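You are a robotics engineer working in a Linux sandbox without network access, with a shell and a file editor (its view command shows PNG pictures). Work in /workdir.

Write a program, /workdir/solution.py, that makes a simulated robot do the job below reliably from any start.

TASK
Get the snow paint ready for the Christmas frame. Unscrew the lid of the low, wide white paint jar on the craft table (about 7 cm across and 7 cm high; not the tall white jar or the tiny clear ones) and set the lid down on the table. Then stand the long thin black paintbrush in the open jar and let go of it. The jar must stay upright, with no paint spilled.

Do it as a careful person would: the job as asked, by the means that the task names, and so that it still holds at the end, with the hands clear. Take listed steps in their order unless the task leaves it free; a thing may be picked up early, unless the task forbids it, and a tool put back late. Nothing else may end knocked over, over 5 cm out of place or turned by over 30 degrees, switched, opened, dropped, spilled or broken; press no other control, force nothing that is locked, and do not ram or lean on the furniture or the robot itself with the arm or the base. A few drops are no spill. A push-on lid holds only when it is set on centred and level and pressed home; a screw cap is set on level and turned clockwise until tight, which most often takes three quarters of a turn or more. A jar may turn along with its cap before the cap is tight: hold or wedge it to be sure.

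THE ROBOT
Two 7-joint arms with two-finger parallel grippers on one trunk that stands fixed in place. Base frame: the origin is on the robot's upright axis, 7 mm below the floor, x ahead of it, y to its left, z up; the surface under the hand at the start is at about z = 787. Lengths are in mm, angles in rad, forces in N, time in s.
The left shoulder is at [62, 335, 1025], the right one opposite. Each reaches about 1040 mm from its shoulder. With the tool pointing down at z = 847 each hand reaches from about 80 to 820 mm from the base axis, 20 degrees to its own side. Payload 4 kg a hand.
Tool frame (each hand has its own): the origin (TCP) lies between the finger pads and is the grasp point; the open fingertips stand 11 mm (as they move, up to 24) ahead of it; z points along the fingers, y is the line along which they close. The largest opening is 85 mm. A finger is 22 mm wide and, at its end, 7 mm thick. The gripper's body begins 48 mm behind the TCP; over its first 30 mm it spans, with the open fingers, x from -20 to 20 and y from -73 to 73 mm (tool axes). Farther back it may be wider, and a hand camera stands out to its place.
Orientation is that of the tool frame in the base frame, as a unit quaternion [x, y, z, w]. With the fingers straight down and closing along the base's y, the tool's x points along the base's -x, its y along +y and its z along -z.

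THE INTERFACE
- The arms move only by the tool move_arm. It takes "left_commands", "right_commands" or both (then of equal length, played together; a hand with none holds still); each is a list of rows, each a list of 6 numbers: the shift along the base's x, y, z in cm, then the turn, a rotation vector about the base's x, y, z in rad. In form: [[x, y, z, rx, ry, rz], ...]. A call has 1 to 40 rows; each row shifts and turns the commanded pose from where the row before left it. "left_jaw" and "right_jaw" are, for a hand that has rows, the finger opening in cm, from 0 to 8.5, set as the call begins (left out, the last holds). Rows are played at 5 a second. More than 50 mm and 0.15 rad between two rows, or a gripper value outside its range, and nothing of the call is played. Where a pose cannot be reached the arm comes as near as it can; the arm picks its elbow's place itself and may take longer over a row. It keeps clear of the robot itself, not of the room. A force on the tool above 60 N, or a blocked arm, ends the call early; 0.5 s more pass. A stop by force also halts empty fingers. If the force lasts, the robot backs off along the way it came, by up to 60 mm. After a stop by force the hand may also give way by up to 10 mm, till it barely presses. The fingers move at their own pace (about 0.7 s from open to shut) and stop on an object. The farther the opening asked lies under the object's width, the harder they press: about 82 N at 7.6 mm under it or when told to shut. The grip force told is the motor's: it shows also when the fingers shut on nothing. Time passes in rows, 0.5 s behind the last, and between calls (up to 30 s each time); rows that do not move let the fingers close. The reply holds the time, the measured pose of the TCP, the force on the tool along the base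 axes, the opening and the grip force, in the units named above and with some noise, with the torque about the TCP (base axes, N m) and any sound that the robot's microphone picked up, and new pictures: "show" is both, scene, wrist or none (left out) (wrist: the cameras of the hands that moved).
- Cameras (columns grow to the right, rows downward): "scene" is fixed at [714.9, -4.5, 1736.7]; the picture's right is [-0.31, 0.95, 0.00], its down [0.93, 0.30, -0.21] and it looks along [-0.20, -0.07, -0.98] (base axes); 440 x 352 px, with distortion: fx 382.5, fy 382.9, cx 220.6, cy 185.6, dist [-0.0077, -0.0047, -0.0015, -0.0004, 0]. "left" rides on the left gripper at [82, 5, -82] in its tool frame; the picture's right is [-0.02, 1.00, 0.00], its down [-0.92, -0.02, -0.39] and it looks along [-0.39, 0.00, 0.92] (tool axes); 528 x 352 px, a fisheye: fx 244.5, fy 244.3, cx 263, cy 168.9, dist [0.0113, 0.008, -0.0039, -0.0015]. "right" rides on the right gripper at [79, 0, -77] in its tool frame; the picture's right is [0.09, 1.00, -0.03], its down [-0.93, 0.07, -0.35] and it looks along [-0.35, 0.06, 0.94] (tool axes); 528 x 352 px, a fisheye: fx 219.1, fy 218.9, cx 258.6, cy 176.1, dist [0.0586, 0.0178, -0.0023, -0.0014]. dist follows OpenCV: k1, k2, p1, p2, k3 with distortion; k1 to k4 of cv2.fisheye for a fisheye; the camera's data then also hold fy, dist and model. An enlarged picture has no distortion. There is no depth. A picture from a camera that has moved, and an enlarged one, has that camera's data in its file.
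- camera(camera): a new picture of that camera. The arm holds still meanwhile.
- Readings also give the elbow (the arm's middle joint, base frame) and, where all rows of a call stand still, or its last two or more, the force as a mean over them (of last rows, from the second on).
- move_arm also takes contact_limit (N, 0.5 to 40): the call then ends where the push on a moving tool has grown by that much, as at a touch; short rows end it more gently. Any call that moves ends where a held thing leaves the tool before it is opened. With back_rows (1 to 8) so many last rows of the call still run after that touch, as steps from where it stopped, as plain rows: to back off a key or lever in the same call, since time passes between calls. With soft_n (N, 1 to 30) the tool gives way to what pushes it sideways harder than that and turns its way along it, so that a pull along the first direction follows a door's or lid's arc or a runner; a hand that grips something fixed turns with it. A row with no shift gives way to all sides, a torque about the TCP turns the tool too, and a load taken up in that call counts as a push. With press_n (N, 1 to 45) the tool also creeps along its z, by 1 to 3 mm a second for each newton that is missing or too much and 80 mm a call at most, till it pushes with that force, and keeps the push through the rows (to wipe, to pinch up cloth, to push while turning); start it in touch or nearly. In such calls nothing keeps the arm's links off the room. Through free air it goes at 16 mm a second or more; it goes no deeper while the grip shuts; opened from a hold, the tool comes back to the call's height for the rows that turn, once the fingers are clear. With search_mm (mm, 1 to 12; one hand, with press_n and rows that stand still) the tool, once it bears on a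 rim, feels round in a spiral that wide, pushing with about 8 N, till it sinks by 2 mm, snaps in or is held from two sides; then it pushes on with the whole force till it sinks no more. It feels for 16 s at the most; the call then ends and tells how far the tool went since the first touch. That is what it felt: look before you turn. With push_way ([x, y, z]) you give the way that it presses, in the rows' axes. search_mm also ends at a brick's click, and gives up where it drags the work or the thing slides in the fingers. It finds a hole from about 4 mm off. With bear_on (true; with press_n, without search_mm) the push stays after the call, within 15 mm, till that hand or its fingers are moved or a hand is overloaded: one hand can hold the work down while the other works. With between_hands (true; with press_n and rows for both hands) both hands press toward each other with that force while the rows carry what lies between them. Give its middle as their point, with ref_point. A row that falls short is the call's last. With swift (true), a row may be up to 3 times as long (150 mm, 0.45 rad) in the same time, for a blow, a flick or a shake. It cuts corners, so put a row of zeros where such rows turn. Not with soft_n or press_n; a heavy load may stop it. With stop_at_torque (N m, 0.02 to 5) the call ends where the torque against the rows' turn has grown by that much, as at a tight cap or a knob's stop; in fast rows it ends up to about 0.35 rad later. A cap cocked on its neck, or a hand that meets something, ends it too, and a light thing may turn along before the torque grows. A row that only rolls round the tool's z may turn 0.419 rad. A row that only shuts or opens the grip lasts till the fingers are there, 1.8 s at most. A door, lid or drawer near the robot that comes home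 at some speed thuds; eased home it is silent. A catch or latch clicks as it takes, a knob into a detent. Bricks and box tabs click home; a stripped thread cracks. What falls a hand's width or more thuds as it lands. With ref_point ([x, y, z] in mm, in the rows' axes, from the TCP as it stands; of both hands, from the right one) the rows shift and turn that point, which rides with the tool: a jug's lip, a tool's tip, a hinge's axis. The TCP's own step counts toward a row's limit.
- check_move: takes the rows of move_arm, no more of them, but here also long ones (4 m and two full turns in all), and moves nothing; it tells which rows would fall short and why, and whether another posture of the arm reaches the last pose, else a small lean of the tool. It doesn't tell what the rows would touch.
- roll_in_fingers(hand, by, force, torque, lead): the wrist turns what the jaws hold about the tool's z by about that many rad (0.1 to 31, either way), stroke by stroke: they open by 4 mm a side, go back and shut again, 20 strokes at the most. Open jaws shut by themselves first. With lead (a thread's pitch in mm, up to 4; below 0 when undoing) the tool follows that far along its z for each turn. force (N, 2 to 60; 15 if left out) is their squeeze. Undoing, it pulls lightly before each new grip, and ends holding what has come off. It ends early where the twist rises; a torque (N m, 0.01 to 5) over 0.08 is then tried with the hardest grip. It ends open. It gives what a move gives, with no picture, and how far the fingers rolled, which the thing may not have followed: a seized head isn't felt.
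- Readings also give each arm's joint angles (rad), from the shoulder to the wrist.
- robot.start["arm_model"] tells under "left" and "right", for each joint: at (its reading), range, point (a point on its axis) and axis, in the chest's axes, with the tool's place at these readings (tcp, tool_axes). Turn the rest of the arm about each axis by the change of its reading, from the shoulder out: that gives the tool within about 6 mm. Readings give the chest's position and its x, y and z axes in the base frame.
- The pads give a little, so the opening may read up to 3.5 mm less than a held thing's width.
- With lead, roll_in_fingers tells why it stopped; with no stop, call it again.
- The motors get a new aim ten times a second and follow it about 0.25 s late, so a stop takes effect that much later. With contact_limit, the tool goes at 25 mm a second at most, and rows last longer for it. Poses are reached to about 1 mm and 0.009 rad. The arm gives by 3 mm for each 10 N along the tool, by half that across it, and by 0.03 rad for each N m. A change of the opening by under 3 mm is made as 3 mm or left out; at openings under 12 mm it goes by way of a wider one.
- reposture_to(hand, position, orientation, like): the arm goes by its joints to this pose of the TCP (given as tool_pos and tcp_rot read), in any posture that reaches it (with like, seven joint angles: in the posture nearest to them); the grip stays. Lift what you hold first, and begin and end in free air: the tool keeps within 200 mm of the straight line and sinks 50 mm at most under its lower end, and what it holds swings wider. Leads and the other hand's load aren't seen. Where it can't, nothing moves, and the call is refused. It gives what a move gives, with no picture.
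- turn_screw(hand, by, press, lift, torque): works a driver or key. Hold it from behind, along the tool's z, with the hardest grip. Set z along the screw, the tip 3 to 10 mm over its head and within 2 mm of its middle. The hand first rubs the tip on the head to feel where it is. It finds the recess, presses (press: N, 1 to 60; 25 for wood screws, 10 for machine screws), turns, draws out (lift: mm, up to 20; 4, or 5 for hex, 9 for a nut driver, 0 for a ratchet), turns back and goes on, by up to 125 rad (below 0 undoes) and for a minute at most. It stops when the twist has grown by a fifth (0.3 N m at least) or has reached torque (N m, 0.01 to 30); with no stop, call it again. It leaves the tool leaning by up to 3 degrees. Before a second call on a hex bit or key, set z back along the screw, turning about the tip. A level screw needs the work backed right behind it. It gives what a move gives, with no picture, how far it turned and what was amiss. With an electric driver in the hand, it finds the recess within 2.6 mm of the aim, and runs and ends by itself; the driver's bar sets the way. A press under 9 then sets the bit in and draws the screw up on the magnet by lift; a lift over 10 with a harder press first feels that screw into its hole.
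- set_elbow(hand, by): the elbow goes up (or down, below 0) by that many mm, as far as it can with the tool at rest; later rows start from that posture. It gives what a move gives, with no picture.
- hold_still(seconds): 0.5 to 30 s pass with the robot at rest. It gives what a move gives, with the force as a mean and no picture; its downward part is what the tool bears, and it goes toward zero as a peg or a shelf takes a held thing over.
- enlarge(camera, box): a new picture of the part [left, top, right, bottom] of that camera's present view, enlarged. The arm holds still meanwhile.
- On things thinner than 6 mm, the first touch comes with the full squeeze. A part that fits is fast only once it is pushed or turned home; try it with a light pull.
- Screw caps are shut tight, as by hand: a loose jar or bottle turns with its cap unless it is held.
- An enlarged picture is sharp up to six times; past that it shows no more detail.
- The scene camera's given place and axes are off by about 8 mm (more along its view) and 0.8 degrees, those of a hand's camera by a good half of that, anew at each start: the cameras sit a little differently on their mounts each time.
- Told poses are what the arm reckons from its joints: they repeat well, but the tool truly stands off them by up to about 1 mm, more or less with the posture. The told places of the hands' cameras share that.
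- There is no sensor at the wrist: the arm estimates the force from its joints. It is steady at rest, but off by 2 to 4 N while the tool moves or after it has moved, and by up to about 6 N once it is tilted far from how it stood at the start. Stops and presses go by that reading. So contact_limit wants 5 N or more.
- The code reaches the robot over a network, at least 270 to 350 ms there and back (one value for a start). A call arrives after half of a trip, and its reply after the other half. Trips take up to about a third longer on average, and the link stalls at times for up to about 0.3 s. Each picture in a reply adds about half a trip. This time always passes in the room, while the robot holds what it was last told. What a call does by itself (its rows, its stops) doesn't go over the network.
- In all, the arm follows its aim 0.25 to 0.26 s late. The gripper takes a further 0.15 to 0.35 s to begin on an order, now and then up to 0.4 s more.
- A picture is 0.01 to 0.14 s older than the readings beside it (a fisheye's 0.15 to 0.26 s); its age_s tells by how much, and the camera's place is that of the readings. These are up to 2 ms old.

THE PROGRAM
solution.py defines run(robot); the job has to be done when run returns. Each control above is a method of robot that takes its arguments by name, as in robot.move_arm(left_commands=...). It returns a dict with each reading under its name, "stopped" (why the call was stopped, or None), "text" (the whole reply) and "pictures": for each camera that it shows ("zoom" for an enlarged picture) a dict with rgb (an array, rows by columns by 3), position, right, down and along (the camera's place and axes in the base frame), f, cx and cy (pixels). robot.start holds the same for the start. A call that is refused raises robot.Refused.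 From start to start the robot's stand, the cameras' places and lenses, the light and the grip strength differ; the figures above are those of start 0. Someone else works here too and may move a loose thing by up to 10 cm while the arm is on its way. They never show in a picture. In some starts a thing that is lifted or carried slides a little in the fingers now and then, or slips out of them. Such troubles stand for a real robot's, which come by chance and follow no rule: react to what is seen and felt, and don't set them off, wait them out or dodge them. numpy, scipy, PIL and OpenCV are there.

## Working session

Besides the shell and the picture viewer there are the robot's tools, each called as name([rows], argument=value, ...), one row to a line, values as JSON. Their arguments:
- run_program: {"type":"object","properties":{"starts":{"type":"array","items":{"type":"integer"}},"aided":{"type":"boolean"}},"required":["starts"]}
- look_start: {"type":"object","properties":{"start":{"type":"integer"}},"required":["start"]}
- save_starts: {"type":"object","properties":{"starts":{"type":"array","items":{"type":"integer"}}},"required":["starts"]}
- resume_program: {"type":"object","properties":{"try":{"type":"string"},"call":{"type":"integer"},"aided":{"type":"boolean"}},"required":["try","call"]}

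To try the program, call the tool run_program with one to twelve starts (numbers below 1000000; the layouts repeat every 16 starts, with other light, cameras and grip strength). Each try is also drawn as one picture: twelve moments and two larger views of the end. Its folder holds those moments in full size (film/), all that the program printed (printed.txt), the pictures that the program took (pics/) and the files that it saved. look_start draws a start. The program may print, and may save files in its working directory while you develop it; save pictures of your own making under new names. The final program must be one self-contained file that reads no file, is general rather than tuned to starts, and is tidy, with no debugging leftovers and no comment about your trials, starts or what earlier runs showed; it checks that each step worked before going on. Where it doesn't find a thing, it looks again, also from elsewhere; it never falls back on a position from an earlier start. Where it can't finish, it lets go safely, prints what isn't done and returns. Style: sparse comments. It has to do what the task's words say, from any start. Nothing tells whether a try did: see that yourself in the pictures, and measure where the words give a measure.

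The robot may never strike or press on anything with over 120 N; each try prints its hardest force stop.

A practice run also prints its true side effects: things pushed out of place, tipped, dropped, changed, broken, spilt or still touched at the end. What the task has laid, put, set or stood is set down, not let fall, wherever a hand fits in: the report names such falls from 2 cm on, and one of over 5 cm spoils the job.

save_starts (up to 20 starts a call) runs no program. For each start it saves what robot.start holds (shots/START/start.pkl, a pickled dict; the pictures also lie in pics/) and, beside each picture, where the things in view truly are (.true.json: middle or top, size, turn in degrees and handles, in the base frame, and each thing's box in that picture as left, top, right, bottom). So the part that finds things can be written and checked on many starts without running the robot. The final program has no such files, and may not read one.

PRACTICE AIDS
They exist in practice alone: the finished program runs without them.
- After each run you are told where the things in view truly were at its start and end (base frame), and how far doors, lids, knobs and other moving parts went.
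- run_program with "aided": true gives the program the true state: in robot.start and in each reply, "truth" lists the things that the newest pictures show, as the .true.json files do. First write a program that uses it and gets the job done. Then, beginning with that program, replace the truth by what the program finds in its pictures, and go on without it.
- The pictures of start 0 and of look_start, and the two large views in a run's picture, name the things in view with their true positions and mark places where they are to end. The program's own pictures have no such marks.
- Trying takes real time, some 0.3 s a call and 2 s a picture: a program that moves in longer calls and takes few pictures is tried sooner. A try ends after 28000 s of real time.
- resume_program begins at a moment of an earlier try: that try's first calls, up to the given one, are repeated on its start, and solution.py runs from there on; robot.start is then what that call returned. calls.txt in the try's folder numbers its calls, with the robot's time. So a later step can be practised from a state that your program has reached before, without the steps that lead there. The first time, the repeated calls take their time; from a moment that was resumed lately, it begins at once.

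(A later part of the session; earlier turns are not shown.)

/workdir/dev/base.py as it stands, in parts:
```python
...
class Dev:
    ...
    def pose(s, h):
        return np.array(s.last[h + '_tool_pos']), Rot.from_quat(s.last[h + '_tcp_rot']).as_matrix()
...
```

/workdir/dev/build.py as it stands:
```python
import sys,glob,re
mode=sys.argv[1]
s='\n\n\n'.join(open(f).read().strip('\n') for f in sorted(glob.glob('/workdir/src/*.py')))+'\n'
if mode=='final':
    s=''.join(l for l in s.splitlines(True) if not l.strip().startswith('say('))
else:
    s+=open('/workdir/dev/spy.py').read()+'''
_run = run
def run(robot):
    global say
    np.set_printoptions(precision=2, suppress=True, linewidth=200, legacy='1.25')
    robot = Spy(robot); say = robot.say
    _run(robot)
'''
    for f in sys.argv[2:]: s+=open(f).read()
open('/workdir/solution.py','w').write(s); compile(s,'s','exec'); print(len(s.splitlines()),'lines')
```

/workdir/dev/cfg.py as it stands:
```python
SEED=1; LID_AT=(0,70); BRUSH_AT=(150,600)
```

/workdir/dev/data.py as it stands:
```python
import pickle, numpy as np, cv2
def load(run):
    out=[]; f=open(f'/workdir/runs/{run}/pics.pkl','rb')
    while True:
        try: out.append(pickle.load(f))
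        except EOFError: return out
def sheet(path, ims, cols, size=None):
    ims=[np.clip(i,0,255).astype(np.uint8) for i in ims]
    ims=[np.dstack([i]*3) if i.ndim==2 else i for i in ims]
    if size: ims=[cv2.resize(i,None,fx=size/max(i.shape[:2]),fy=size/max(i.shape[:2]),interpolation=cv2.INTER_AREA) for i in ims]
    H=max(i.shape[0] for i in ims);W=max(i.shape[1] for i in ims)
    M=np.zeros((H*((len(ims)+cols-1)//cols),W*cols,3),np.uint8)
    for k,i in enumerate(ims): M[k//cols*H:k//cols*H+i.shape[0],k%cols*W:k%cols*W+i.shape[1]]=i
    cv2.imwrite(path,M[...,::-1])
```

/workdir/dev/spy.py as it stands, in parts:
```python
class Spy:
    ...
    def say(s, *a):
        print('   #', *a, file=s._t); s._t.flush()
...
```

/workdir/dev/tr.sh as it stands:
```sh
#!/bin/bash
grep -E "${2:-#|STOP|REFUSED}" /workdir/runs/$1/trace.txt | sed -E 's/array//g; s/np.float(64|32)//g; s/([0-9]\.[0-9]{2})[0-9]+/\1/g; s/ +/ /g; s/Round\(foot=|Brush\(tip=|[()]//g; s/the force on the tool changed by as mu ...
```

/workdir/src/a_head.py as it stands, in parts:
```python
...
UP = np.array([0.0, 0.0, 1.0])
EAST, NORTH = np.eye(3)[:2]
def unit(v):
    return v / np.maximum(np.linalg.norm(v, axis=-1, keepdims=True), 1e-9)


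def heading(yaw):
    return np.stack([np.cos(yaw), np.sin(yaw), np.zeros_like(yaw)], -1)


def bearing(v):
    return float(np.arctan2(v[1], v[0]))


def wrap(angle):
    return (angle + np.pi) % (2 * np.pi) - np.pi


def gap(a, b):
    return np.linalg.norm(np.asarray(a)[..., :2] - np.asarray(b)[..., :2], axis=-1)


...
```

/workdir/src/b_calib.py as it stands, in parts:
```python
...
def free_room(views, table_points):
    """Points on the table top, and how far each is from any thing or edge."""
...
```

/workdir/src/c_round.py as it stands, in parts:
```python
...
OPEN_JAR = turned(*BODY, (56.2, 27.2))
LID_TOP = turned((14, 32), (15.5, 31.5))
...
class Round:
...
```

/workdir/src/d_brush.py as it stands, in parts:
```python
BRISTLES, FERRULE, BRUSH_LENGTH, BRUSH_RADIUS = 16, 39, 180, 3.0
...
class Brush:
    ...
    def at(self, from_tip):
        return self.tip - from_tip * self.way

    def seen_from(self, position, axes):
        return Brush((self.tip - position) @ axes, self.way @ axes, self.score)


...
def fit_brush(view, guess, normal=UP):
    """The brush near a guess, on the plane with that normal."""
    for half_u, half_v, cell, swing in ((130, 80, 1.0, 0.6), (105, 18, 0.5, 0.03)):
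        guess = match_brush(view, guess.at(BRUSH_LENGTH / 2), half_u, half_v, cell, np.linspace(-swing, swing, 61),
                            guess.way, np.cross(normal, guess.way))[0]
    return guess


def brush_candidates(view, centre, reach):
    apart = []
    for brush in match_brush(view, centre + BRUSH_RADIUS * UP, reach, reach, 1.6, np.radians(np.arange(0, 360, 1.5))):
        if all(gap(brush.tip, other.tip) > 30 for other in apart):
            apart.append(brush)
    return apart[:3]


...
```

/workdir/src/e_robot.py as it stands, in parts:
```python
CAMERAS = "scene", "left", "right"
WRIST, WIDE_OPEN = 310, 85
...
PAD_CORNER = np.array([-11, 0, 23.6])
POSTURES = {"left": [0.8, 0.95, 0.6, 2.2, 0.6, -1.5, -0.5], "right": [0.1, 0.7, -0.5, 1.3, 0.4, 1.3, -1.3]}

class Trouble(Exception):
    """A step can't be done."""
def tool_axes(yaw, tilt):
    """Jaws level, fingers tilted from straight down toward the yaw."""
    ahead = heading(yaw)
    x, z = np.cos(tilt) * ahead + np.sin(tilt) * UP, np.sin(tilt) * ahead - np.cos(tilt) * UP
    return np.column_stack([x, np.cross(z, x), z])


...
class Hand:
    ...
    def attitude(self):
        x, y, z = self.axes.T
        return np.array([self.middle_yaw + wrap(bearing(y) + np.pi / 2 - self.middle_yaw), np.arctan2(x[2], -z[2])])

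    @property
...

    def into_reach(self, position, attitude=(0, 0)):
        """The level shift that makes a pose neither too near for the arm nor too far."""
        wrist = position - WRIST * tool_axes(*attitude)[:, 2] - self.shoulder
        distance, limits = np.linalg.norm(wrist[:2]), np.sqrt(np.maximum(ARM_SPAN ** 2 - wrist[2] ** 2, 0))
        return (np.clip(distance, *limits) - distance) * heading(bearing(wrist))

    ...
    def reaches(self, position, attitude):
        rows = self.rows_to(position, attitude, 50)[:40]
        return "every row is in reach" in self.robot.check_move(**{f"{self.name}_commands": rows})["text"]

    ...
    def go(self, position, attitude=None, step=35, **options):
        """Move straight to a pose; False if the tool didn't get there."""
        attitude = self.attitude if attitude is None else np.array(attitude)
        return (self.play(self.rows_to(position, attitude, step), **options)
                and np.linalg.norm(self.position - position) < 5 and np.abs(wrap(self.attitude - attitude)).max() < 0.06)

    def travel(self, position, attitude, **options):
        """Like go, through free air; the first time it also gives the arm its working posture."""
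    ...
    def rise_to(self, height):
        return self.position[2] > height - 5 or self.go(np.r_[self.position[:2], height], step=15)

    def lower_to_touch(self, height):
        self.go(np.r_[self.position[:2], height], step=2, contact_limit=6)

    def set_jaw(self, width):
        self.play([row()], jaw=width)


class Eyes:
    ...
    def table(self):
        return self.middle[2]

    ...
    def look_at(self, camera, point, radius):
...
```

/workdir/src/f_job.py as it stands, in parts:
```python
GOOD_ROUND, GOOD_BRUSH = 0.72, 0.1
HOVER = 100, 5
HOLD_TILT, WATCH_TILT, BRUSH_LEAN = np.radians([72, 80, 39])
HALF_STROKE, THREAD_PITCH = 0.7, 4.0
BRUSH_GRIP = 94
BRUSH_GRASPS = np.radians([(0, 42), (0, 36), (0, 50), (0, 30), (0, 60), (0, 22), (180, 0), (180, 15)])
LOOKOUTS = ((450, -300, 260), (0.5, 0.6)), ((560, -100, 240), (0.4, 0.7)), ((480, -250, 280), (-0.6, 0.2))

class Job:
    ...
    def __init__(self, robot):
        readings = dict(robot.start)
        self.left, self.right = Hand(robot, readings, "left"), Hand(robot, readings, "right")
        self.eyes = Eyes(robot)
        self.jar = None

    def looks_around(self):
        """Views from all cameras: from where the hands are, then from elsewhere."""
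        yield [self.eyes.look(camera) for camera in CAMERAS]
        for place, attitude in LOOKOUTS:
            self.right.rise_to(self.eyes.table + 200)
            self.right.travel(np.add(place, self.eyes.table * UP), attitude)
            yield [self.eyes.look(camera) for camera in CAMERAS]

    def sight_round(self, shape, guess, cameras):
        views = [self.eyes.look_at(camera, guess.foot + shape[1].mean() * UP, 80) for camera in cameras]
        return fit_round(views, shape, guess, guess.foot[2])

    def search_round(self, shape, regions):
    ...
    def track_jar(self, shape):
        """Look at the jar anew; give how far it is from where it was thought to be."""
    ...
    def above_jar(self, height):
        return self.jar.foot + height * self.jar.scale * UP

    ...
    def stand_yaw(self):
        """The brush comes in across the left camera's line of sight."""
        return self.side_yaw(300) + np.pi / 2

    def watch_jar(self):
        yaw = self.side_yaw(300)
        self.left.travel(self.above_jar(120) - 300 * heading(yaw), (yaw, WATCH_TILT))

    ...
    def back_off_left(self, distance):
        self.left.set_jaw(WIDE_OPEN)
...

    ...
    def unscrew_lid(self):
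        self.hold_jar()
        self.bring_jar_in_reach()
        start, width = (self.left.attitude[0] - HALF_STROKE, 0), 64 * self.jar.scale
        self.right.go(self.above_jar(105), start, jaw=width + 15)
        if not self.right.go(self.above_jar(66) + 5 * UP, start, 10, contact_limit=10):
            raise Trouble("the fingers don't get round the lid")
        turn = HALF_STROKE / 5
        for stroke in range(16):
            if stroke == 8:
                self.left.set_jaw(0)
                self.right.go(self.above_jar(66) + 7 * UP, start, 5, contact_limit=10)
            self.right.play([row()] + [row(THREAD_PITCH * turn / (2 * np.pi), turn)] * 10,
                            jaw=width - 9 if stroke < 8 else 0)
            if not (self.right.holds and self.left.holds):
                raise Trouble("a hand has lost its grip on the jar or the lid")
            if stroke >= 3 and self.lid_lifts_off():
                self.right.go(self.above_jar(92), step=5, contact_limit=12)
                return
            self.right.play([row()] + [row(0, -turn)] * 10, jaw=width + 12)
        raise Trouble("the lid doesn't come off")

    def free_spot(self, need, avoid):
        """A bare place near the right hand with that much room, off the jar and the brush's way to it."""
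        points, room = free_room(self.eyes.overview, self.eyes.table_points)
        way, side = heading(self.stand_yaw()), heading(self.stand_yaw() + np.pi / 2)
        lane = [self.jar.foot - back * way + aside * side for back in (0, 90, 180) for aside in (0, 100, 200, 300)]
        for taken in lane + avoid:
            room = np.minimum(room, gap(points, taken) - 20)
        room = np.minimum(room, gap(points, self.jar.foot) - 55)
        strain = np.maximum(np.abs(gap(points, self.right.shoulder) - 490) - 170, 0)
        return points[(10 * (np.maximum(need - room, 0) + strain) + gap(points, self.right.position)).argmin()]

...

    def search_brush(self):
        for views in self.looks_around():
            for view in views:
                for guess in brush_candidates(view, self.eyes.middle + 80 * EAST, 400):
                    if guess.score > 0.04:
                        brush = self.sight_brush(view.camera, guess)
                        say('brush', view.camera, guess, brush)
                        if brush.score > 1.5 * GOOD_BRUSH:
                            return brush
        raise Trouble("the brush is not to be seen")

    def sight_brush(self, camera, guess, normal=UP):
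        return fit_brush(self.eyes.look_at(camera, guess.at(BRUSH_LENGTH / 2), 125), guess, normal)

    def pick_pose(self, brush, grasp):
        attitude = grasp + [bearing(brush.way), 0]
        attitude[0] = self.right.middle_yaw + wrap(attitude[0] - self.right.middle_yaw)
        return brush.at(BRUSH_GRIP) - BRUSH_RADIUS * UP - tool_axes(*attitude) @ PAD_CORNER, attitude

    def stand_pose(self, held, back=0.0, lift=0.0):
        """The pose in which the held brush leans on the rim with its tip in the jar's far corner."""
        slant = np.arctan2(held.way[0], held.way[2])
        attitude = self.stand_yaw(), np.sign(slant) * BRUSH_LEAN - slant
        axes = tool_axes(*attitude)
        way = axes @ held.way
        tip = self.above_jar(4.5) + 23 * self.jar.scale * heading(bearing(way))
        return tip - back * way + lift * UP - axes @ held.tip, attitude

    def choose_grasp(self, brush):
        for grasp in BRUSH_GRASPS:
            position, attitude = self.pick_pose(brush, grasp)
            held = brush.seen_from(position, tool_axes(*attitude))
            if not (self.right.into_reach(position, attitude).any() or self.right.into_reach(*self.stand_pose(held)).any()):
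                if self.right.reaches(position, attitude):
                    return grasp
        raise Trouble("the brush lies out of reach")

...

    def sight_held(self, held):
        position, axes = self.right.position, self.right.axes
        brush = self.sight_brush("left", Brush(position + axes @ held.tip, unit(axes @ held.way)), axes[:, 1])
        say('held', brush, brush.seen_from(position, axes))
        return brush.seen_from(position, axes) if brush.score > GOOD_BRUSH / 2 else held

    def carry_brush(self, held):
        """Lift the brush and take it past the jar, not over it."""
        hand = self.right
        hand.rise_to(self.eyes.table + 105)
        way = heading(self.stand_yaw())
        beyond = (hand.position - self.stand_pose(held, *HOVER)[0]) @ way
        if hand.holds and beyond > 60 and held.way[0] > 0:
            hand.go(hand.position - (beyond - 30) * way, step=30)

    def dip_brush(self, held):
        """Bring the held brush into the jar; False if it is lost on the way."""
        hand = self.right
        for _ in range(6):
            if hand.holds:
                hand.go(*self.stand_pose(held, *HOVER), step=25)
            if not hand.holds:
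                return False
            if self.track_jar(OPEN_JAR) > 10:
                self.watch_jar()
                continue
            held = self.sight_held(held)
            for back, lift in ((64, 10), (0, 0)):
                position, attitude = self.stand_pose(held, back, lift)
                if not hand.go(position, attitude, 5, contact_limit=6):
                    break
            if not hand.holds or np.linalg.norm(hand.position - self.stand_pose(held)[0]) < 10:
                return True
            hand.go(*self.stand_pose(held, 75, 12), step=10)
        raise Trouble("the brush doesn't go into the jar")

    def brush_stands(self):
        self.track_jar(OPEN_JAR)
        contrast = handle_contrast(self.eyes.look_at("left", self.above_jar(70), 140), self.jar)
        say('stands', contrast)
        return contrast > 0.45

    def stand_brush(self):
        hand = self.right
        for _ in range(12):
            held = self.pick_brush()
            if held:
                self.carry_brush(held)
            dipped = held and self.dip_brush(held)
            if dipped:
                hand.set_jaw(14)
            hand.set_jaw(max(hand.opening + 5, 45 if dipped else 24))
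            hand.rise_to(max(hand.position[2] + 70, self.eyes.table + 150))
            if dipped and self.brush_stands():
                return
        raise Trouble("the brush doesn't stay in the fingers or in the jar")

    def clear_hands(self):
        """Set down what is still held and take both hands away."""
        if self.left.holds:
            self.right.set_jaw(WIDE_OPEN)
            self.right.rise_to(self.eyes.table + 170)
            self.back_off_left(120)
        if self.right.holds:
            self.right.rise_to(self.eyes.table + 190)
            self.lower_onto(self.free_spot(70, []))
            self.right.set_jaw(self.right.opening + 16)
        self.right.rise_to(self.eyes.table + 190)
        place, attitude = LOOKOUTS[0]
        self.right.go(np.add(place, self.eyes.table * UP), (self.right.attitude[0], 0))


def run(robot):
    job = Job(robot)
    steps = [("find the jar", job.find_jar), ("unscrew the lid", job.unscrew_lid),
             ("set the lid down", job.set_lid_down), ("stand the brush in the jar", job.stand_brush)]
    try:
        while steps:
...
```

View /workdir/v/two.png

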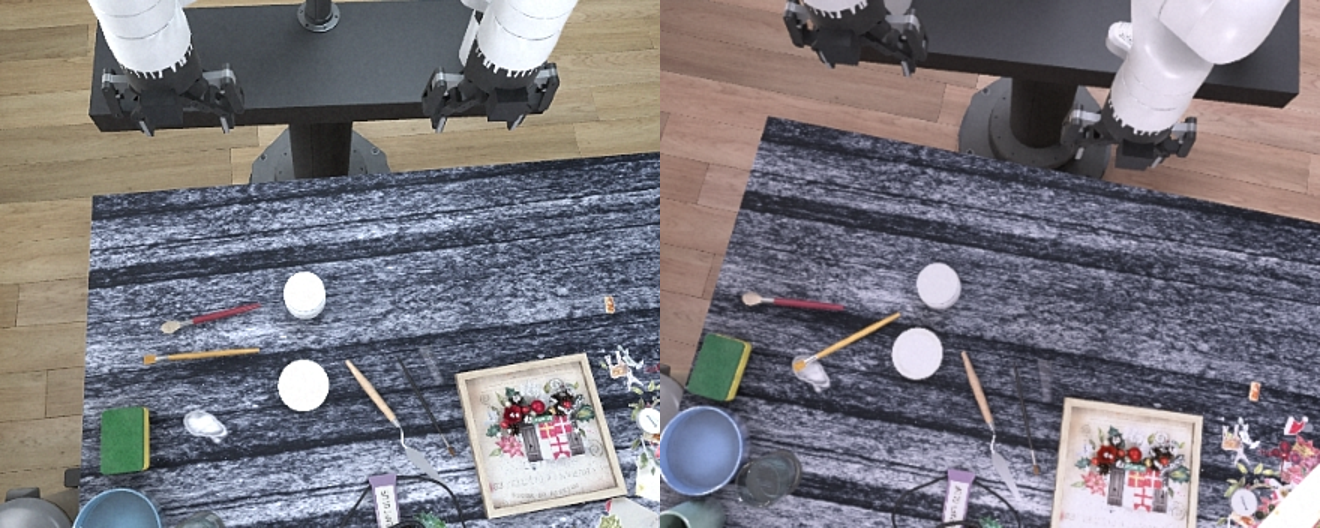

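```bash
cd /workdir && tail -22 runs/022_start7/trace.txt | cut -c1-200; echo; dev/tr.sh 022_start3 '#|STOP|TRUTH|REFUSED' | cut -c1-200 | sed -n '/# brush /,$p' | head -24
```

```text
277 camera t=467.8 {'camera': 'right'}
278 enlarge t=467.8 {'camera': 'right','box': [152,0,328,176]}
   # jar Round(foot=array([573.33, -54.48, 787.34]), scale=0.9993381466279219, score=0.9469264447689056)
279 camera t=467.8 {'camera': 'left'}
280 enlarge t=467.8 {'camera': 'left','box': [230,0,380,149]}
   # held Brush(tip=array([537.38, -72.12, 871.82]), way=array([ 0.56,  0.27, -0.79]), score=0.0063936287) Brush(tip=array([56.13,  0.  , 92.38]), way=array([0.69, 0.  , 0.73]), score=0.0063936287)
281 move_arm t=474.0 R [514.8,-81.3,945.8] F[-0.5,-0.3,-0.6] Mz0.02 o6.5 g66.6 q[3.0,-1.1,1.6,1.3,1.0,1.7,-0.8]
      TRUTH fine paintbrush [507.0, -85.0, 920.0] 26.0 51 [849.0, 991.0]
282 move_arm t=477.3 R [543.2,-70.1,899.2] F[-0.7,0.0,0.6] Mz-0.06 o6.5 g66.4 q[3.1,-1.2,1.6,1.2,1.2,1.7,-0.7]
      TRUTH fine paintbrush [535.0, -74.0, 873.0] 25.0 51 [802.0, 945.0]
283 move_arm t=479.7 R [508.5,-86.0,957.1] F[0.5,-0.7,-0.4] Mz-0.08 o6.5 g66.2 q[3.0,-1.1,1.5,1.3,1.1,1.8,-0.8]
      TRUTH fine paintbrush [501.0, -90.0, 931.0] 26.0 51 [860.0, 1002.0]
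284 move_arm t=481.0 R [509.3,-86.4,977.6] F[-0.2,-0.7,0.1] Mz-0.17 o6.5 g66.7 q[3.0,-1.1,1.6,1.3,1.0,1.8,-0.7]
      TRUTH fine paintbrush [501.0, -90.0, 952.0] 26.0 50 [880.0, 1023.0]
285 move_arm t=483.0 R [555.8,-185.4,977.3] F[-1.1,0.6,0.3] Mz-0.12 o6.5 g66.6 q[2.8,-1.1,1.6,1.3,1.1,1.8,-0.5]
      TRUTH fine paintbrush [548.0, -190.0, 951.0] 26.0 51 [880.0, 1022.0]
286 move_arm t=484.6 R [555.4,-185.1,954.4] F[-1.2,0.2,0.8] Mz0.12 o0.0 g53.7 q[2.8,-1.1,1.6,1.3,1.1,1.8,-0.6] STOP stopped in row 3 (right hand): the held thing left the tool; the commanded pose is n
      TRUTH fine paintbrush [256.0, -312.0, 635.0] -16.0 73 [549.0, 721.0]
287 move_arm t=486.1 R [555.3,-185.3,954.3] F[-1.3,0.3,0.9] Mz0.12 o16.0 g0.1 q[2.8,-1.1,1.6,1.3,1.1,1.8,-0.6] heard:thud,thud
      TRUTH fine paintbrush [-41.0, -430.0, 10.0] -156.0 171 [6.0, 14.0]
288 move_arm t=487.4 R [554.8,-184.5,977.9] F[0.0,0.9,1.0] Mz-0.23 o16.0 g0.0 q[2.8,-1.1,1.6,1.3,1.0,1.8,-0.5]
289 move_arm t=489.4 R [449.9,-300.9,1047.2] F[-0.2,-1.1,-0.9] Mz-0.16 o16.0 g0.1 q[2.3,-0.9,1.3,1.6,0.9,1.8,-0.5]

 # brush scene [879.55, 92.48, 786.14], way=[0.96, 0.28, 0. ], score=0.23 [881. , 94.61, 786.14], way=[0.96, 0.29, 0. ], score=0.55
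 # over brush [880.44, 94.76, 786.14], way=[0.95, 0.3 , 0. ], score=0.35
 # over brush [880.87, 95.04, 786.14], way=[0.96, 0.3 , 0. ], score=0.29
102 move_arm t=196.3 R [783.7,65.3,808.8] F[-0.5,1.0,2.6] Mz0.01 o24.0 g0.4 q[0.6,1.1,0.0,1.1,0.7,0.3,-0.8] STOP stopped in row 8 right hand: touch
 TRUTH fine paintbrush [795.0, 69.0, 867.0] 17.0 9 [864.0, 871.0]
 TRUTH fine paintbrush [529.0, -61.0, 866.0] 17.0 9 [862.0, 870.0]
 TRUTH fine paintbrush [514.0, -147.0, 943.0] 26.0 51 [871.0, 1015.0]
 # jar [ 599.92, -105.94, 783.55], scale=0.99, score=0.97
 # held [ 563.13, -123.03, 871.35], way=[ 0.55, 0.27, -0.79], score=0.27 [57.97, -0. , 85.96], way=[ 0.73, -0. , 0.68], score=0.27
113 move_arm t=215.6 R [541.8,-134.4,942.7] F[0.8,0.3,0.1] Mz0.11 o0.0 g34.5 q[0.3,0.7,-0.2,1.2,0.2,1.4,-0.0] STOP FORCED DROP
 TRUTH fine paintbrush [508.0, -153.0, 817.0] 27.0 22 [783.0, 850.0]
 # jar [ 599.98, -105.96, 783.54], scale=0.99, score=0.93
 # stands 0.12
 # brush right [ 569.29, -121.05, 786.14], way=[0.89, 0.45, 0. ], score=0.27 [ 568.1 , -120.91, 786.14], way=[0.89, 0.47, 0. ], score=0.52
 # over brush [ 553.79, -190.63, 786.14], way=[0.85, 0.52, 0. ], score=0.01
 # brush scene [ 568.15, -130.36, 786.14], way=[0.91, 0.41, 0. ], score=0.07 [ 569.59, -127.5 , 786.14], way=[0.91, 0.42, 0. ], score=0.41
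 # over brush [ 457.36, -103.53, 786.14], way=[0.94, 0.34, 0. ], score=0.00
 # brush scene [ 568.15, -130.36, 786.14], way=[0.91, 0.41, 0. ], score=0.08 [ 569.62, -127.58, 786.14], way=[0.91, 0.42, 0. ], score=0.42
 # over brush [ 554.39, -189.58, 786.14], way=[0.86, 0.51, 0. ], score=0.00
 # brush scene [ 568.15, -130.36, 786.14], way=[0.91, 0.41, 0. ], score=0.08 [ 569.62, -127.58, 786.14], way=[0.91, 0.42, 0. ], score=0.41
 # over brush [ 553.72, -189.46, 786.14], way=[0.85, 0.52, 0. ], score=0.00
 # brush scene [ 568.15, -130.36, 786.14], way=[0.91, 0.41, 0. ], score=0.08 [ 569.62, -127.58, 786.14], way=[0.91, 0.42, 0. ], score=0.41
 # over brush [ 457.34, -103.29, 786.14], way=[0.94, 0.35, 0. ], score=0.00
 # brush scene [ 568.09, -129.6 , 786.14], way=[0.9 , 0.43, 0. ], score=0.07 [ 569.42, -127.64, 786.14], way=[0.91, 0.42, 0. ], score=0.38
```

```bash
cd /workdir && grep 'TRUTH snow paint jar lid' runs/022_start3/trace.txt | tail -1; ls runs/022_start3/pics | sed -n '1,400p' | awk -F_ '$1>112 && $1<135' | tr '\n' ' '; python3 - <<'E'
import sys; sys.path.insert(0,'dev')
from data import *
L=load('022_start3')
ims=[e['pic']['rgb'] for e in L if 115<=e['n']<=124]
import cv2
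ims=[cv2.resize(i,(396,264)) for i in ims[:6]]
sheet('/workdir/v/a.png',ims,3)
E
```

```text
      TRUTH snow paint jar lid [592.0, 59.0, 793.0] 5.0 180 [785.0, 801.0]
113_left.json 113_left.png 114_right.json 114_right.png 115_scene.json 115_scene.png 116_zoom.json 116_zoom.png 119_right.json 119_right.png 120_zoom.json 120_zoom.png 122_right.json 122_right.png 132_left.json 132_left.png 133_zoom.json 133_zoom.png 134_right.json 134_right.png 
```

View /workdir/v/a.png

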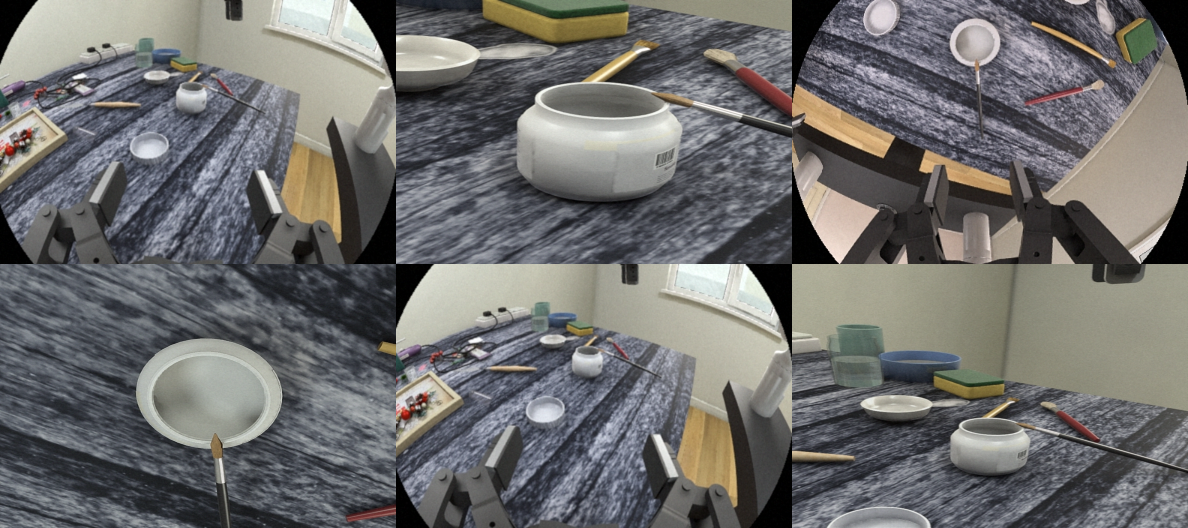

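```bash
cd /workdir && cp -r src /tmp/src_v22 && python3 - <<'E'
import re
s=open('src/f_job.py').read()
def rep(a,b,cnt=1):
    global s
    assert s.count(a)>=1,a
    s=s.replace(a,b,cnt)
def between(a,b,new):
    global s
    i=s.index(a); j=s.index(b,i)
    s=s[:i]+new+s[j:]
between('BRUSH_GRIP = 94','LOOKOUTS','''LID_GRIP, CARRY_HEIGHT = 21, 95
# A grasp of the brush: mm from its tip, then the hand's yaw and tilt against it in degrees.
STAND_GRASPS = [(94, 0, tilt) for tilt in (42, 36, 50, 30, 60, 22)]
SHIFT_GRASPS = [(grip, yaw, tilt) for tilt in (0, 30, 55) for grip in (94, 130, 60, 155, 40) for yaw in (0, 180)]
''')
rep("        self.jar = None\n","        self.jar = self.lid = self.rest_pose = None\n")
rep('''                self.right.go(self.above_jar(92), step=5, contact_limit=12)
                return
''','''                self.right.go(self.jar.foot + CARRY_HEIGHT * UP, step=5, contact_limit=12)
                self.back_off_left(85)
                self.watch_jar()
                return
''')
between('    def free_spot','    def search_brush','''    def free_spot(self, need, taken):
        """A bare place near the right hand with that much room; `taken` lists places and radii to keep off."""
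        points, room = free_room(self.eyes.overview, self.eyes.table_points)
        for place, radius in taken + [(self.jar.foot, 55), (self.left.position, 110)]:
            room = np.minimum(room, gap(points, place) - radius)
        strain = np.maximum(np.abs(gap(points, self.right.shoulder) - 520) - 140, 0)
        return points[(10 * (np.maximum(need - room, 0) + strain) + gap(points + 30 * EAST, self.right.position)).argmin()]

    def put_down(self, position, attitude, slack):
        """Lower what the right hand holds, and let go if it comes to rest within the slack of that pose."""
        hand = self.right
        hand.rise_to(self.eyes.table + CARRY_HEIGHT)
        if hand.holds:
            hand.go(np.r_[position[:2], hand.position[2]], attitude, 25)
        if hand.holds and hand.go(position + 15 * UP, attitude, 10, contact_limit=8):
            hand.lower_to_touch(position[2] - 10)
        down = hand.holds and np.linalg.norm(hand.position - position) < slack
        say('put down', position, hand.position, down)
        if down:
            hand.set_jaw(hand.opening + 16)
        hand.rise_to(self.eyes.table + (CARRY_HEIGHT if hand.holds else 150))
        return down

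    def set_lid_down(self):
        taken = [(self.jar.foot - back * heading(self.stand_yaw()), 0) for back in (100, 170)]
        for _ in range(8):
            if not self.right.holds:
                self.pick_lid()
            spot = self.free_spot(62, taken)
            self.rest_pose = spot + LID_GRIP * UP, self.right.attitude
            if self.put_down(*self.rest_pose, 9):
                self.lid = Round(spot)
                return
            if self.right.holds:
                taken.append((spot, 30))
        raise Trouble("the lid doesn't come to lie on the table")

    def pick_lid(self):
        """Take up a lid that has slipped, from the jar's neck or from the table."""
        hand = self.right
        hand.rise_to(self.eyes.table + 170)
        hand.set_jaw(WIDE_OPEN)
        lid = self.search_round(LID_TOP, [(self.above_jar(55), 60), (self.jar.foot, 400)])
        if lid is None:
            raise Trouble("the lid is not to be seen")
        apart = gap(lid.foot, self.jar.foot)
        if apart < 5:
            self.unscrew_lid()
            return
        yaw = wrap(2 * bearing(lid.foot - self.jar.foot)) / 2 if apart < 130 else 0
        above = np.r_[lid.foot[:2], self.eyes.table + 150]
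        hand.go(above + hand.into_reach(above), (yaw, 0))
        lid = max(lid, self.sight_round(LID_TOP, lid, CAMERAS), key=lambda fit: fit.score)
        say('pick lid', lid)
        hand.go(lid.foot + 65 * UP, (yaw, 0), 20, jaw=64 * self.jar.scale + 17)
        hand.go(lid.foot + LID_GRIP * UP, (yaw, 0), 10, contact_limit=8)
        hand.set_jaw(64 * self.jar.scale - 9)

''')
between('    def search_brush','    def stand_pose','''    def search_brush(self):
        for looked, views in enumerate(self.looks_around()):
            for view in views:
                for guess in brush_candidates(view, self.eyes.middle + 80 * EAST, 400):
                    if guess.score > 0.04:
                        brush = self.sight_brush(view.camera, guess)
                        say('brush', view.camera, guess, brush)
                        if brush.score > GOOD_BRUSH * (1.5 - 0.15 * looked):
                            return self.with_slope(brush)
        raise Trouble("the brush is not to be seen")

    def with_slope(self, brush):
        """Near the jar, see from the side whether the brush leans on it."""
        if gap(brush.at(BRUSH_LENGTH / 2), self.jar.foot) < 140:
            side = self.sight_brush("left", brush, np.cross(brush.way, UP))
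            say('slope', side)
            if side.score > GOOD_BRUSH / 2 and abs(side.way[2]) > 0.2:
                return side
        return brush

    def sight_brush(self, camera, guess, facing=UP):
        view = self.eyes.look_at(camera, guess.at(BRUSH_LENGTH / 2), 125)
        return fit_brush(view, guess, unit(facing - facing @ guess.way * guess.way))

    def pick_pose(self, brush, grasp):
        yaw, tilt = np.radians(grasp[1:]) + [bearing(brush.way), np.arcsin(brush.way[2])]
        attitude = np.array([self.right.own_yaw(yaw), tilt])
        return brush.at(grasp[0]) - BRUSH_RADIUS * UP - tool_axes(*attitude) @ PAD_CORNER, attitude

''')
rep("np.sign(slant) * BRUSH_LEAN - slant","BRUSH_LEAN - slant")
between('    def choose_grasp','    def sight_held','''    def hand_fits(self, position, attitude):
        """Whether that pose of the right hand is in reach, and clear of the jar and the lid."""
        body = position + HAND_SHAPE @ tool_axes(*attitude).T
        for thing, height in ((self.jar, 66), (self.lid, 26)):
            if ((gap(body, thing.foot) < 46) & (body[:, 2] < self.eyes.table + height)).any():
                return False
        return abs(attitude[0] - self.right.middle_yaw) < 2.9 and not self.right.into_reach(position, attitude).any()

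    def choose_grasp(self, brush):
        """A grasp and, if the brush can't go to the jar in it, a pose in which to lay it down more handily."""
        for grasp in STAND_GRASPS:
            position, attitude = self.pick_pose(brush, grasp)
            standing = self.stand_pose(brush.seen_from(position, tool_axes(*attitude)))
            if (abs(attitude[0] - self.stand_yaw()) < 1.1 and not self.right.into_reach(*standing).any()
                    and self.hand_fits(position, attitude) and self.right.reaches(position, attitude)):
                return grasp, None
        spot = self.free_spot(100, [(self.lid.foot, 40)]) + BRUSH_RADIUS * UP
        for grasp, way in itertools.product(SHIFT_GRASPS, heading(self.stand_yaw() + np.array([0, 0.5, -0.5]))):
            poses = [self.pick_pose(lying, grasp) for lying in (brush, Brush(spot + BRUSH_LENGTH / 2 * way, way))]
            if all(self.hand_fits(*pose) for pose in poses) and self.right.reaches(*poses[0]):
                return grasp, poses[1]
        raise Trouble("the brush lies out of reach")

    def pick_brush(self, brush, grasp):
        """Give the brush in the tool's frame, or None if it wasn't caught."""
        hand = self.right
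        for height in (100, 45):
            position, attitude = self.pick_pose(brush, grasp)
            back = 0.75 * height * np.sin(attitude[1]) * heading(attitude[0])
            hand.travel(position + height * UP - back, attitude, jaw=65)
            brush = self.sight_brush("right", brush)
            say('over brush', brush)
            if brush.score < GOOD_BRUSH / 2 or gap(self.pick_pose(brush, grasp)[0], position) > 25:
                return None
        position, attitude = self.rest_pose = self.pick_pose(brush, grasp)
        hand.go(position + 30 * UP, attitude, 15, jaw=24)
        if hand.go(position + 8 * UP, attitude, 10, contact_limit=8):
            hand.lower_to_touch(position[2] - 7)
        hand.set_jaw(0)
        held = brush.seen_from(hand.position, hand.axes)
        held.tip[1] = held.way[1] = 0
        return held if hand.holds and hand.opening < 12 else None

''')
rep("if hand.holds and beyond > 60 and held.way[0] > 0:","if hand.holds and beyond > 60:")
between('    def dip_brush','    def brush_stands','''    def dip_brush(self, held):
        """Bring the held brush into the jar, unless it is lost on the way."""
        hand = self.right
        for _ in range(6):
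            if hand.holds:
                hand.go(*self.stand_pose(held, *HOVER), step=25)
            if not hand.holds:
                return
            if self.track_jar(OPEN_JAR) > 10:
                self.watch_jar()
                continue
            held = self.sight_held(held)
            if hand.holds and hand.go(*self.stand_pose(held, 64, 10), 5, contact_limit=6):
                hand.go(*self.stand_pose(held), 5, contact_limit=6)
            self.track_jar(OPEN_JAR)
            if not hand.holds or np.linalg.norm(hand.position - self.stand_pose(held)[0]) < 10:
                return
            hand.go(hand.position + 60 * (UP - hand.axes @ held.way), step=10)
            hand.postured = False
            hand.travel(*self.stand_pose(held, 100, 80))
        raise Trouble("the brush doesn't go into the jar")

''')
between('    def stand_brush','def run','''    def stand_brush(self):
        hand = self.right
        for _ in range(12):
            brush = self.search_brush()
            grasp, handier = self.choose_grasp(brush)
            say('grasp', grasp, handier)
            held = self.pick_brush(brush, grasp)
            if held and handier:
                self.put_down(*handier, 40)
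            elif held:
                self.carry_brush(held)
                self.dip_brush(held)
                hand.set_jaw(14)
                hand.set_jaw(45)
                hand.rise_to(max(hand.position[2] + 70, self.eyes.table + 150))
                if self.brush_stands():
                    return
            else:
                hand.set_jaw(hand.opening + 20)
                hand.rise_to(self.eyes.table + 150)
        raise Trouble("the brush doesn't stay in the fingers or in the jar")

    def clear_hands(self):
        """Set down what is still held and take both hands away."""
        if self.left.holds:
            self.right.set_jaw(WIDE_OPEN)
            self.right.rise_to(self.eyes.table + 170)
            self.back_off_left(120)
        if self.right.holds:
            self.put_down(*self.rest_pose, 60)
        self.right.rise_to(self.eyes.table + 190)
        self.right.go(np.add(LOOKOUTS[0][0], self.eyes.table * UP), (self.right.attitude[0], 0))


''')
open('src/f_job.py','w').write(s)
s=open('src/e_robot.py').read()
rep("POSTURES =","""HAND_SHAPE = np.array([(x, y * half, z) for z, half in ((20, 22), (-20, 55), (-60, 75))
                       for x in (-15, 15) for y in np.linspace(-1, 1, 7)])
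POSTURES =""")
rep('''        return np.array([self.middle_yaw + wrap(bearing(y) + np.pi / 2 - self.middle_yaw), np.arctan2(x[2], -z[2])])
''','''        return np.array([self.own_yaw(bearing(y) + np.pi / 2), np.arctan2(x[2], -z[2])])
''')
rep('''    def into_reach(''','''    def own_yaw(self, yaw):
        """The same heading within the wrist's range."""
        return self.middle_yaw + wrap(yaw - self.middle_yaw)

    def into_reach(''')
open('src/e_robot.py','w').write(s)
E
python3 dev/build.py dev dev/cfg.py dev/inject.py
```

```text
983 lines
```

```bash
cd /workdir && python3 - <<'E'
s=open('src/f_job.py').read()
a='''        if not self.right.go(self.above_jar(66) + 5 * UP, start, 10, contact_limit=10):
'''
assert a in s
s=s.replace(a,'''        self.rest_pose = self.above_jar(66) + 5 * UP, start
        if not self.right.go(*self.rest_pose, 10, contact_limit=10):
''')
open('src/f_job.py','w').write(s)
E
python3 dev/build.py dev dev/cfg.py dev/inject.py; cat runs/022_start3/printed.txt | head
```

```text
984 lines
Not done: stand the brush in the jar (the brush doesn't stay in the fingers or in the jar).
```

run_program(starts=[1,3,5,7,8,10,12], aided=true)

```text
start 1: the program ran to its end; ended at 222 s after 159 calls; force stops 0; side effects: gel jar was pushed out of place; picture: runs/023_start1/film.png
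truly, at the start (base frame, mm): snow paint jar middle [565.0, -51.0, 799.0], turned -100.0 degrees; fine paintbrush middle [749.0, 135.0, 774.0], turned 25.0 degrees; snow paint jar lid middle [565.0, -51.0, 829.0], turned -100.0 degrees; soft dusting brush middle [587.0, -210.0, 776.0], turned -79.0 degrees; flat paintbrush middle [650.0, -226.0, 775.0], turned -88.0 degrees; clear wrapper middle [685.0, 154.0, 776.0], its own corners [[651.0, 157.0, 771.0], [660.0, 133.0, 771.0], [718.0, 158.0, 771.0], [713.0, 173.0, 771.0]], 72% lying open
truly, at the end (base frame, mm): snow paint jar middle [443.0, -272.0, 799.0], turned -99.0 degrees; fine paintbrush middle [749.0, 135.0, 774.0], turned 25.0 degrees; snow paint jar lid middle [443.0, -272.0, 832.0], turned -140.0 degrees; clear wrapper middle [685.0, 154.0, 776.0], its own corners [[651.0, 157.0, 771.0], [660.0, 133.0, 771.0], [718.0, 158.0, 771.0], [713.0, 173.0, 771.0]], 72% lying open; soft dusting brush middle [587.0, -210.0, 776.0], turned -79.0 degrees; fox card middle [599.0, 470.0, 771.0], turned -4.0 degrees; flat paintbrush middle [650.0, -226.0, 775.0], turned -88.0 degrees; paste spatula middle [777.0, 80.0, 778.0], turned -144.0 degrees; frosted paper sprig middle [690.0, 484.0, 771.0], turned 48.0 degrees; Christmas frame middle [800.0, 309.0, 785.0], turned -84.0 degrees; paper deer cutout middle [714.0, 466.0, 771.0], turned 26.0 degrees; small sorting dish middle [709.0, -59.0, 784.0], turned -39.0 degrees; sponge middle [778.0, -340.0, 787.0]; paper hat cutout middle [659.0, 560.0, 771.0], turned 104.0 degrees; paper leaf middle [738.0, 512.0, 771.0], turned -33.0 degrees; paper baubles cutout middle [711.0, 541.0, 772.0], turned -128.0 degrees
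Not done: set the lid down, stand the brush in the jar (the lid doesn't come to lie on the table).

start 3: the program ran to its end; ended at 324 s after 196 calls; force stops 0; side effects: none; picture: runs/023_start3/film.png
truly, at the start (base frame, mm): snow paint jar middle [601.0, -104.0, 813.0], turned -113.0 degrees; fine paintbrush middle [795.0, 68.0, 788.0], turned 17.0 degrees; snow paint jar lid middle [601.0, -104.0, 843.0], turned -113.0 degrees; soft dusting brush middle [592.0, -293.0, 790.0], turned -49.0 degrees; flat paintbrush middle [679.0, -264.0, 789.0], turned -81.0 degrees; small sorting dish middle [764.0, -190.0, 798.0], turned -111.0 degrees; sponge middle [775.0, -370.0, 801.0]; paste spatula middle [815.0, 9.0, 792.0], turned -152.0 degrees; clear wrapper middle [734.0, 95.0, 790.0], its own corners [[700.0, 102.0, 785.0], [706.0, 77.0, 785.0], [767.0, 95.0, 785.0], [764.0, 110.0, 785.0]], 72% lying open
truly, at the end (base frame, mm): snow paint jar middle [601.0, -104.0, 813.0], turned -112.0 degrees; fine paintbrush middle [572.0, -118.0, 856.0], turned 27.0 degrees; snow paint jar lid middle [446.0, -99.0, 793.0], turned -108.0 degrees; soft dusting brush middle [592.0, -293.0, 790.0], turned -49.0 degrees; clear wrapper middle [734.0, 95.0, 790.0], its own corners [[700.0, 102.0, 785.0], [706.0, 77.0, 785.0], [767.0, 95.0, 785.0], [764.0, 110.0, 785.0]], 72% lying open; flat paintbrush middle [679.0, -264.0, 789.0], turned -81.0 degrees; paste spatula middle [815.0, 9.0, 792.0], turned -152.0 degrees; fox card middle [699.0, 423.0, 785.0], turned -41.0 degrees; sponge middle [775.0, -370.0, 801.0]; small sorting dish middle [764.0, -190.0, 798.0], turned -111.0 degrees; Christmas frame middle [868.0, 233.0, 799.0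], turned -92.0 degrees; frosted paper sprig middle [782.0, 421.0, 785.0], turned 40.0 degrees; paper deer cutout middle [803.0, 400.0, 786.0], turned 18.0 degrees
Done: the lid lies on the table and the brush stands in the jar.

start 5: the program ran to its end; ended at 679 s after 405 calls; force stops 0; side effects: brush on the floor; picture: runs/023_start5/film.png
truly, at the start (base frame, mm): snow paint jar middle [577.0, -66.0, 806.0], turned -89.0 degrees; fine paintbrush middle [774.0, 149.0, 781.0], turned 24.0 degrees; snow paint jar lid middle [577.0, -66.0, 836.0], turned -89.0 degrees; soft dusting brush middle [616.0, -233.0, 783.0], turned -75.0 degrees; flat paintbrush middle [683.0, -212.0, 782.0], turned -88.0 degrees; clear wrapper middle [710.0, 169.0, 783.0], its own corners [[676.0, 172.0, 778.0], [684.0, 148.0, 778.0], [742.0, 172.0, 778.0], [738.0, 187.0, 778.0]], 72% lying open
truly, at the end (base frame, mm): snow paint jar middle [572.0, -69.0, 806.0], turned -88.0 degrees; fine paintbrush middle [-135.0, -304.0, 1.0], turned 11.0 degrees; snow paint jar lid middle [535.0, 45.0, 786.0], turned 65.0 degrees; clear wrapper middle [710.0, 169.0, 783.0], its own corners [[676.0, 172.0, 778.0], [684.0, 148.0, 778.0], [742.0, 172.0, 778.0], [738.0, 187.0, 778.0]], 72% lying open; soft dusting brush middle [616.0, -233.0, 783.0], turned -75.0 degrees; paste spatula middle [800.0, 92.0, 785.0], turned -146.0 degrees; flat paintbrush middle [683.0, -212.0, 782.0], turned -88.0 degrees; fox card middle [680.0, 496.0, 778.0], turned 172.0 degrees; Christmas frame middle [828.0, 321.0, 792.0], turned -85.0 degrees; sponge middle [784.0, -331.0, 794.0]; frosted paper sprig middle [721.0, 498.0, 778.0], turned 46.0 degrees; paper deer cutout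 middle [745.0, 480.0, 779.0], turned 24.0 degrees; small sorting dish middle [781.0, -125.0, 790.0], turned -47.0 degrees
Not done: stand the brush in the jar (the brush is not to be seen).

start 7: the program ran to its end; ended at 325 s after 185 calls; force stops 0; side effects: brush was dropped, not set down; picture: runs/023_start7/film.png
truly, at the start (base frame, mm): snow paint jar middle [574.0, -53.0, 815.0], turned -81.0 degrees; fine paintbrush middle [762.0, 177.0, 790.0], turned 25.0 degrees; snow paint jar lid middle [574.0, -53.0, 845.0], turned -81.0 degrees; soft dusting brush middle [644.0, -252.0, 792.0], turned -89.0 degrees; flat paintbrush middle [675.0, -146.0, 792.0], turned -74.0 degrees; clear wrapper middle [698.0, 196.0, 792.0], its own corners [[664.0, 199.0, 787.0], [672.0, 175.0, 787.0], [730.0, 200.0, 787.0], [726.0, 215.0, 788.0]], 72% lying open; paste spatula middle [790.0, 122.0, 794.0], turned -144.0 degrees; small sorting dish middle [762.0, -24.0, 800.0], turned -129.0 degrees
truly, at the end (base frame, mm): snow paint jar middle [572.0, -54.0, 815.0], turned -81.0 degrees; fine paintbrush middle [542.0, -68.0, 858.0], turned 25.0 degrees; snow paint jar lid middle [560.0, 66.0, 795.0], turned -30.0 degrees; clear wrapper middle [698.0, 196.0, 792.0], its own corners [[664.0, 199.0, 787.0], [672.0, 175.0, 787.0], [730.0, 200.0, 787.0], [726.0, 215.0, 788.0]], 72% lying open; soft dusting brush middle [644.0, -252.0, 792.0], turned -89.0 degrees; paste spatula middle [790.0, 122.0, 794.0], turned -144.0 degrees; flat paintbrush middle [675.0, -146.0, 792.0], turned -74.0 degrees; Christmas frame middle [812.0, 351.0, 801.0], turned -84.0 degrees; small sorting dish middle [762.0, -24.0, 800.0], turned -129.0 degrees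; sponge middle [785.0, -273.0, 803.0]; fox card middle [673.0, 548.0, 788.0], turned -35.0 degrees; paper deer cutout middle [725.0, 508.0, 788.0], turned 26.0 degrees; frosted paper sprig middle [702.0, 525.0, 787.0], turned 48.0 degrees
Done: the lid lies on the table and the brush stands in the jar.

start 8: the program ran to its end; ended at 222 s after 131 calls; force stops 0; side effects: none; picture: runs/023_start8/film.png
truly, at the start (base frame, mm): snow paint jar middle [640.0, -113.0, 814.0], turned -80.0 degrees; fine paintbrush middle [824.0, 65.0, 788.0], turned 22.0 degrees; snow paint jar lid middle [640.0, -113.0, 843.0], turned -80.0 degrees; soft dusting brush middle [650.0, -295.0, 791.0], turned -101.0 degrees; flat paintbrush middle [742.0, -248.0, 790.0], turned -75.0 degrees
truly, at the end (base frame, mm): snow paint jar middle [638.0, -115.0, 814.0], turned -79.0 degrees; fine paintbrush middle [605.0, -130.0, 857.0], turned 24.0 degrees; snow paint jar lid middle [509.0, -95.0, 793.0], turned 173.0 degrees; clear wrapper middle [761.0, 87.0, 790.0], its own corners [[727.0, 92.0, 785.0], [734.0, 67.0, 785.0], [794.0, 90.0, 785.0], [790.0, 104.0, 786.0]], 72% lying open; soft dusting brush middle [650.0, -295.0, 791.0], turned -101.0 degrees; paste spatula middle [849.0, 8.0, 792.0], turned -147.0 degrees; flat paintbrush middle [742.0, -248.0, 790.0], turned -75.0 degrees; Christmas frame middle [884.0, 236.0, 800.0], turned -87.0 degrees; small sorting dish middle [803.0, -110.0, 798.0], turned -134.0 degrees
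Done: the lid lies on the table and the brush stands in the jar.

start 10: the program ran to its end; ended at 172 s after 138 calls; force stops 0; side effects: none; picture: runs/023_start10/film.png
truly, at the start (base frame, mm): snow paint jar middle [660.0, -124.0, 799.0], turned -94.0 degrees; fine paintbrush middle [852.0, 82.0, 773.0], turned 18.0 degrees; snow paint jar lid middle [660.0, -124.0, 829.0], turned -94.0 degrees; soft dusting brush middle [676.0, -314.0, 776.0], turned -71.0 degrees; sponge middle [776.0, -378.0, 786.0]; flat paintbrush middle [771.0, -211.0, 775.0], turned -144.0 degrees
truly, at the end (base frame, mm): snow paint jar middle [660.0, -125.0, 799.0], turned -95.0 degrees; fine paintbrush middle [852.0, 82.0, 773.0], turned 18.0 degrees; snow paint jar lid middle [655.0, -121.0, 828.0], turned -54.0 degrees; clear wrapper middle [790.0, 108.0, 776.0], its own corners [[756.0, 115.0, 770.0], [762.0, 90.0, 770.0], [823.0, 108.0, 770.0], [820.0, 123.0, 771.0]], 72% lying open; soft dusting brush middle [676.0, -314.0, 776.0], turned -71.0 degrees; paste spatula middle [872.0, 23.0, 777.0], turned -151.0 degrees; small sorting dish middle [801.0, -104.0, 783.0], turned -109.0 degrees; sponge middle [776.0, -378.0, 786.0]; flat paintbrush middle [771.0, -211.0, 775.0], turned -144.0 degrees; Christmas frame middle [922.0, 248.0, 785.0], turned -91.0 degrees
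Not done: set the lid down, stand the brush in the jar (the lid is not to be seen).

start 12: the program ran to its end; ended at 344 s after 217 calls; force stops 0; side effects: none; picture: runs/023_start12/film.png
truly, at the start (base frame, mm): snow paint jar middle [613.0, -146.0, 800.0], turned -111.0 degrees; fine paintbrush middle [803.0, 17.0, 775.0], turned 18.0 degrees; snow paint jar lid middle [613.0, -146.0, 830.0], turned -111.0 degrees; clear wrapper middle [741.0, 43.0, 777.0], its own corners [[707.0, 50.0, 772.0], [713.0, 25.0, 772.0], [774.0, 44.0, 772.0], [771.0, 58.0, 772.0]], 72% lying open; paste spatula middle [823.0, -42.0, 779.0], turned -151.0 degrees
truly, at the end (base frame, mm): snow paint jar middle [612.0, -146.0, 800.0], turned -110.0 degrees; fine paintbrush middle [584.0, -161.0, 844.0], turned 26.0 degrees; snow paint jar lid middle [446.0, -128.0, 780.0], turned -129.0 degrees; clear wrapper middle [741.0, 43.0, 777.0], its own corners [[707.0, 50.0, 772.0], [713.0, 25.0, 772.0], [774.0, 44.0, 772.0], [771.0, 58.0, 772.0]], 72% lying open; soft dusting brush middle [665.0, -385.0, 777.0], turned -89.0 degrees; paste spatula middle [823.0, -42.0, 779.0], turned -151.0 degrees; fox card middle [717.0, 381.0, 773.0], turned -7.0 degrees; flat paintbrush middle [716.0, -286.0, 776.0], turned -55.0 degrees; small sorting dish middle [722.0, -167.0, 784.0], turned -67.0 degrees; Christmas frame middle [873.0, 183.0, 786.0], turned -91.0 degrees; frosted paper sprig middle [785.0, 370.0, 772.0], turned 41.0 degrees; paper deer cutout middle [807.0, 350.0, 773.0], turned 19.0 degrees; paper hat cutout middle [763.0, 449.0, 773.0], turned 97.0 degrees; paper leaf middle [838.0, 365.0, 773.0], turned -134.0 degrees; sponge middle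 [782.0, -478.0, 788.0]
Done: the lid lies on the table and the brush stands in the jar.
```

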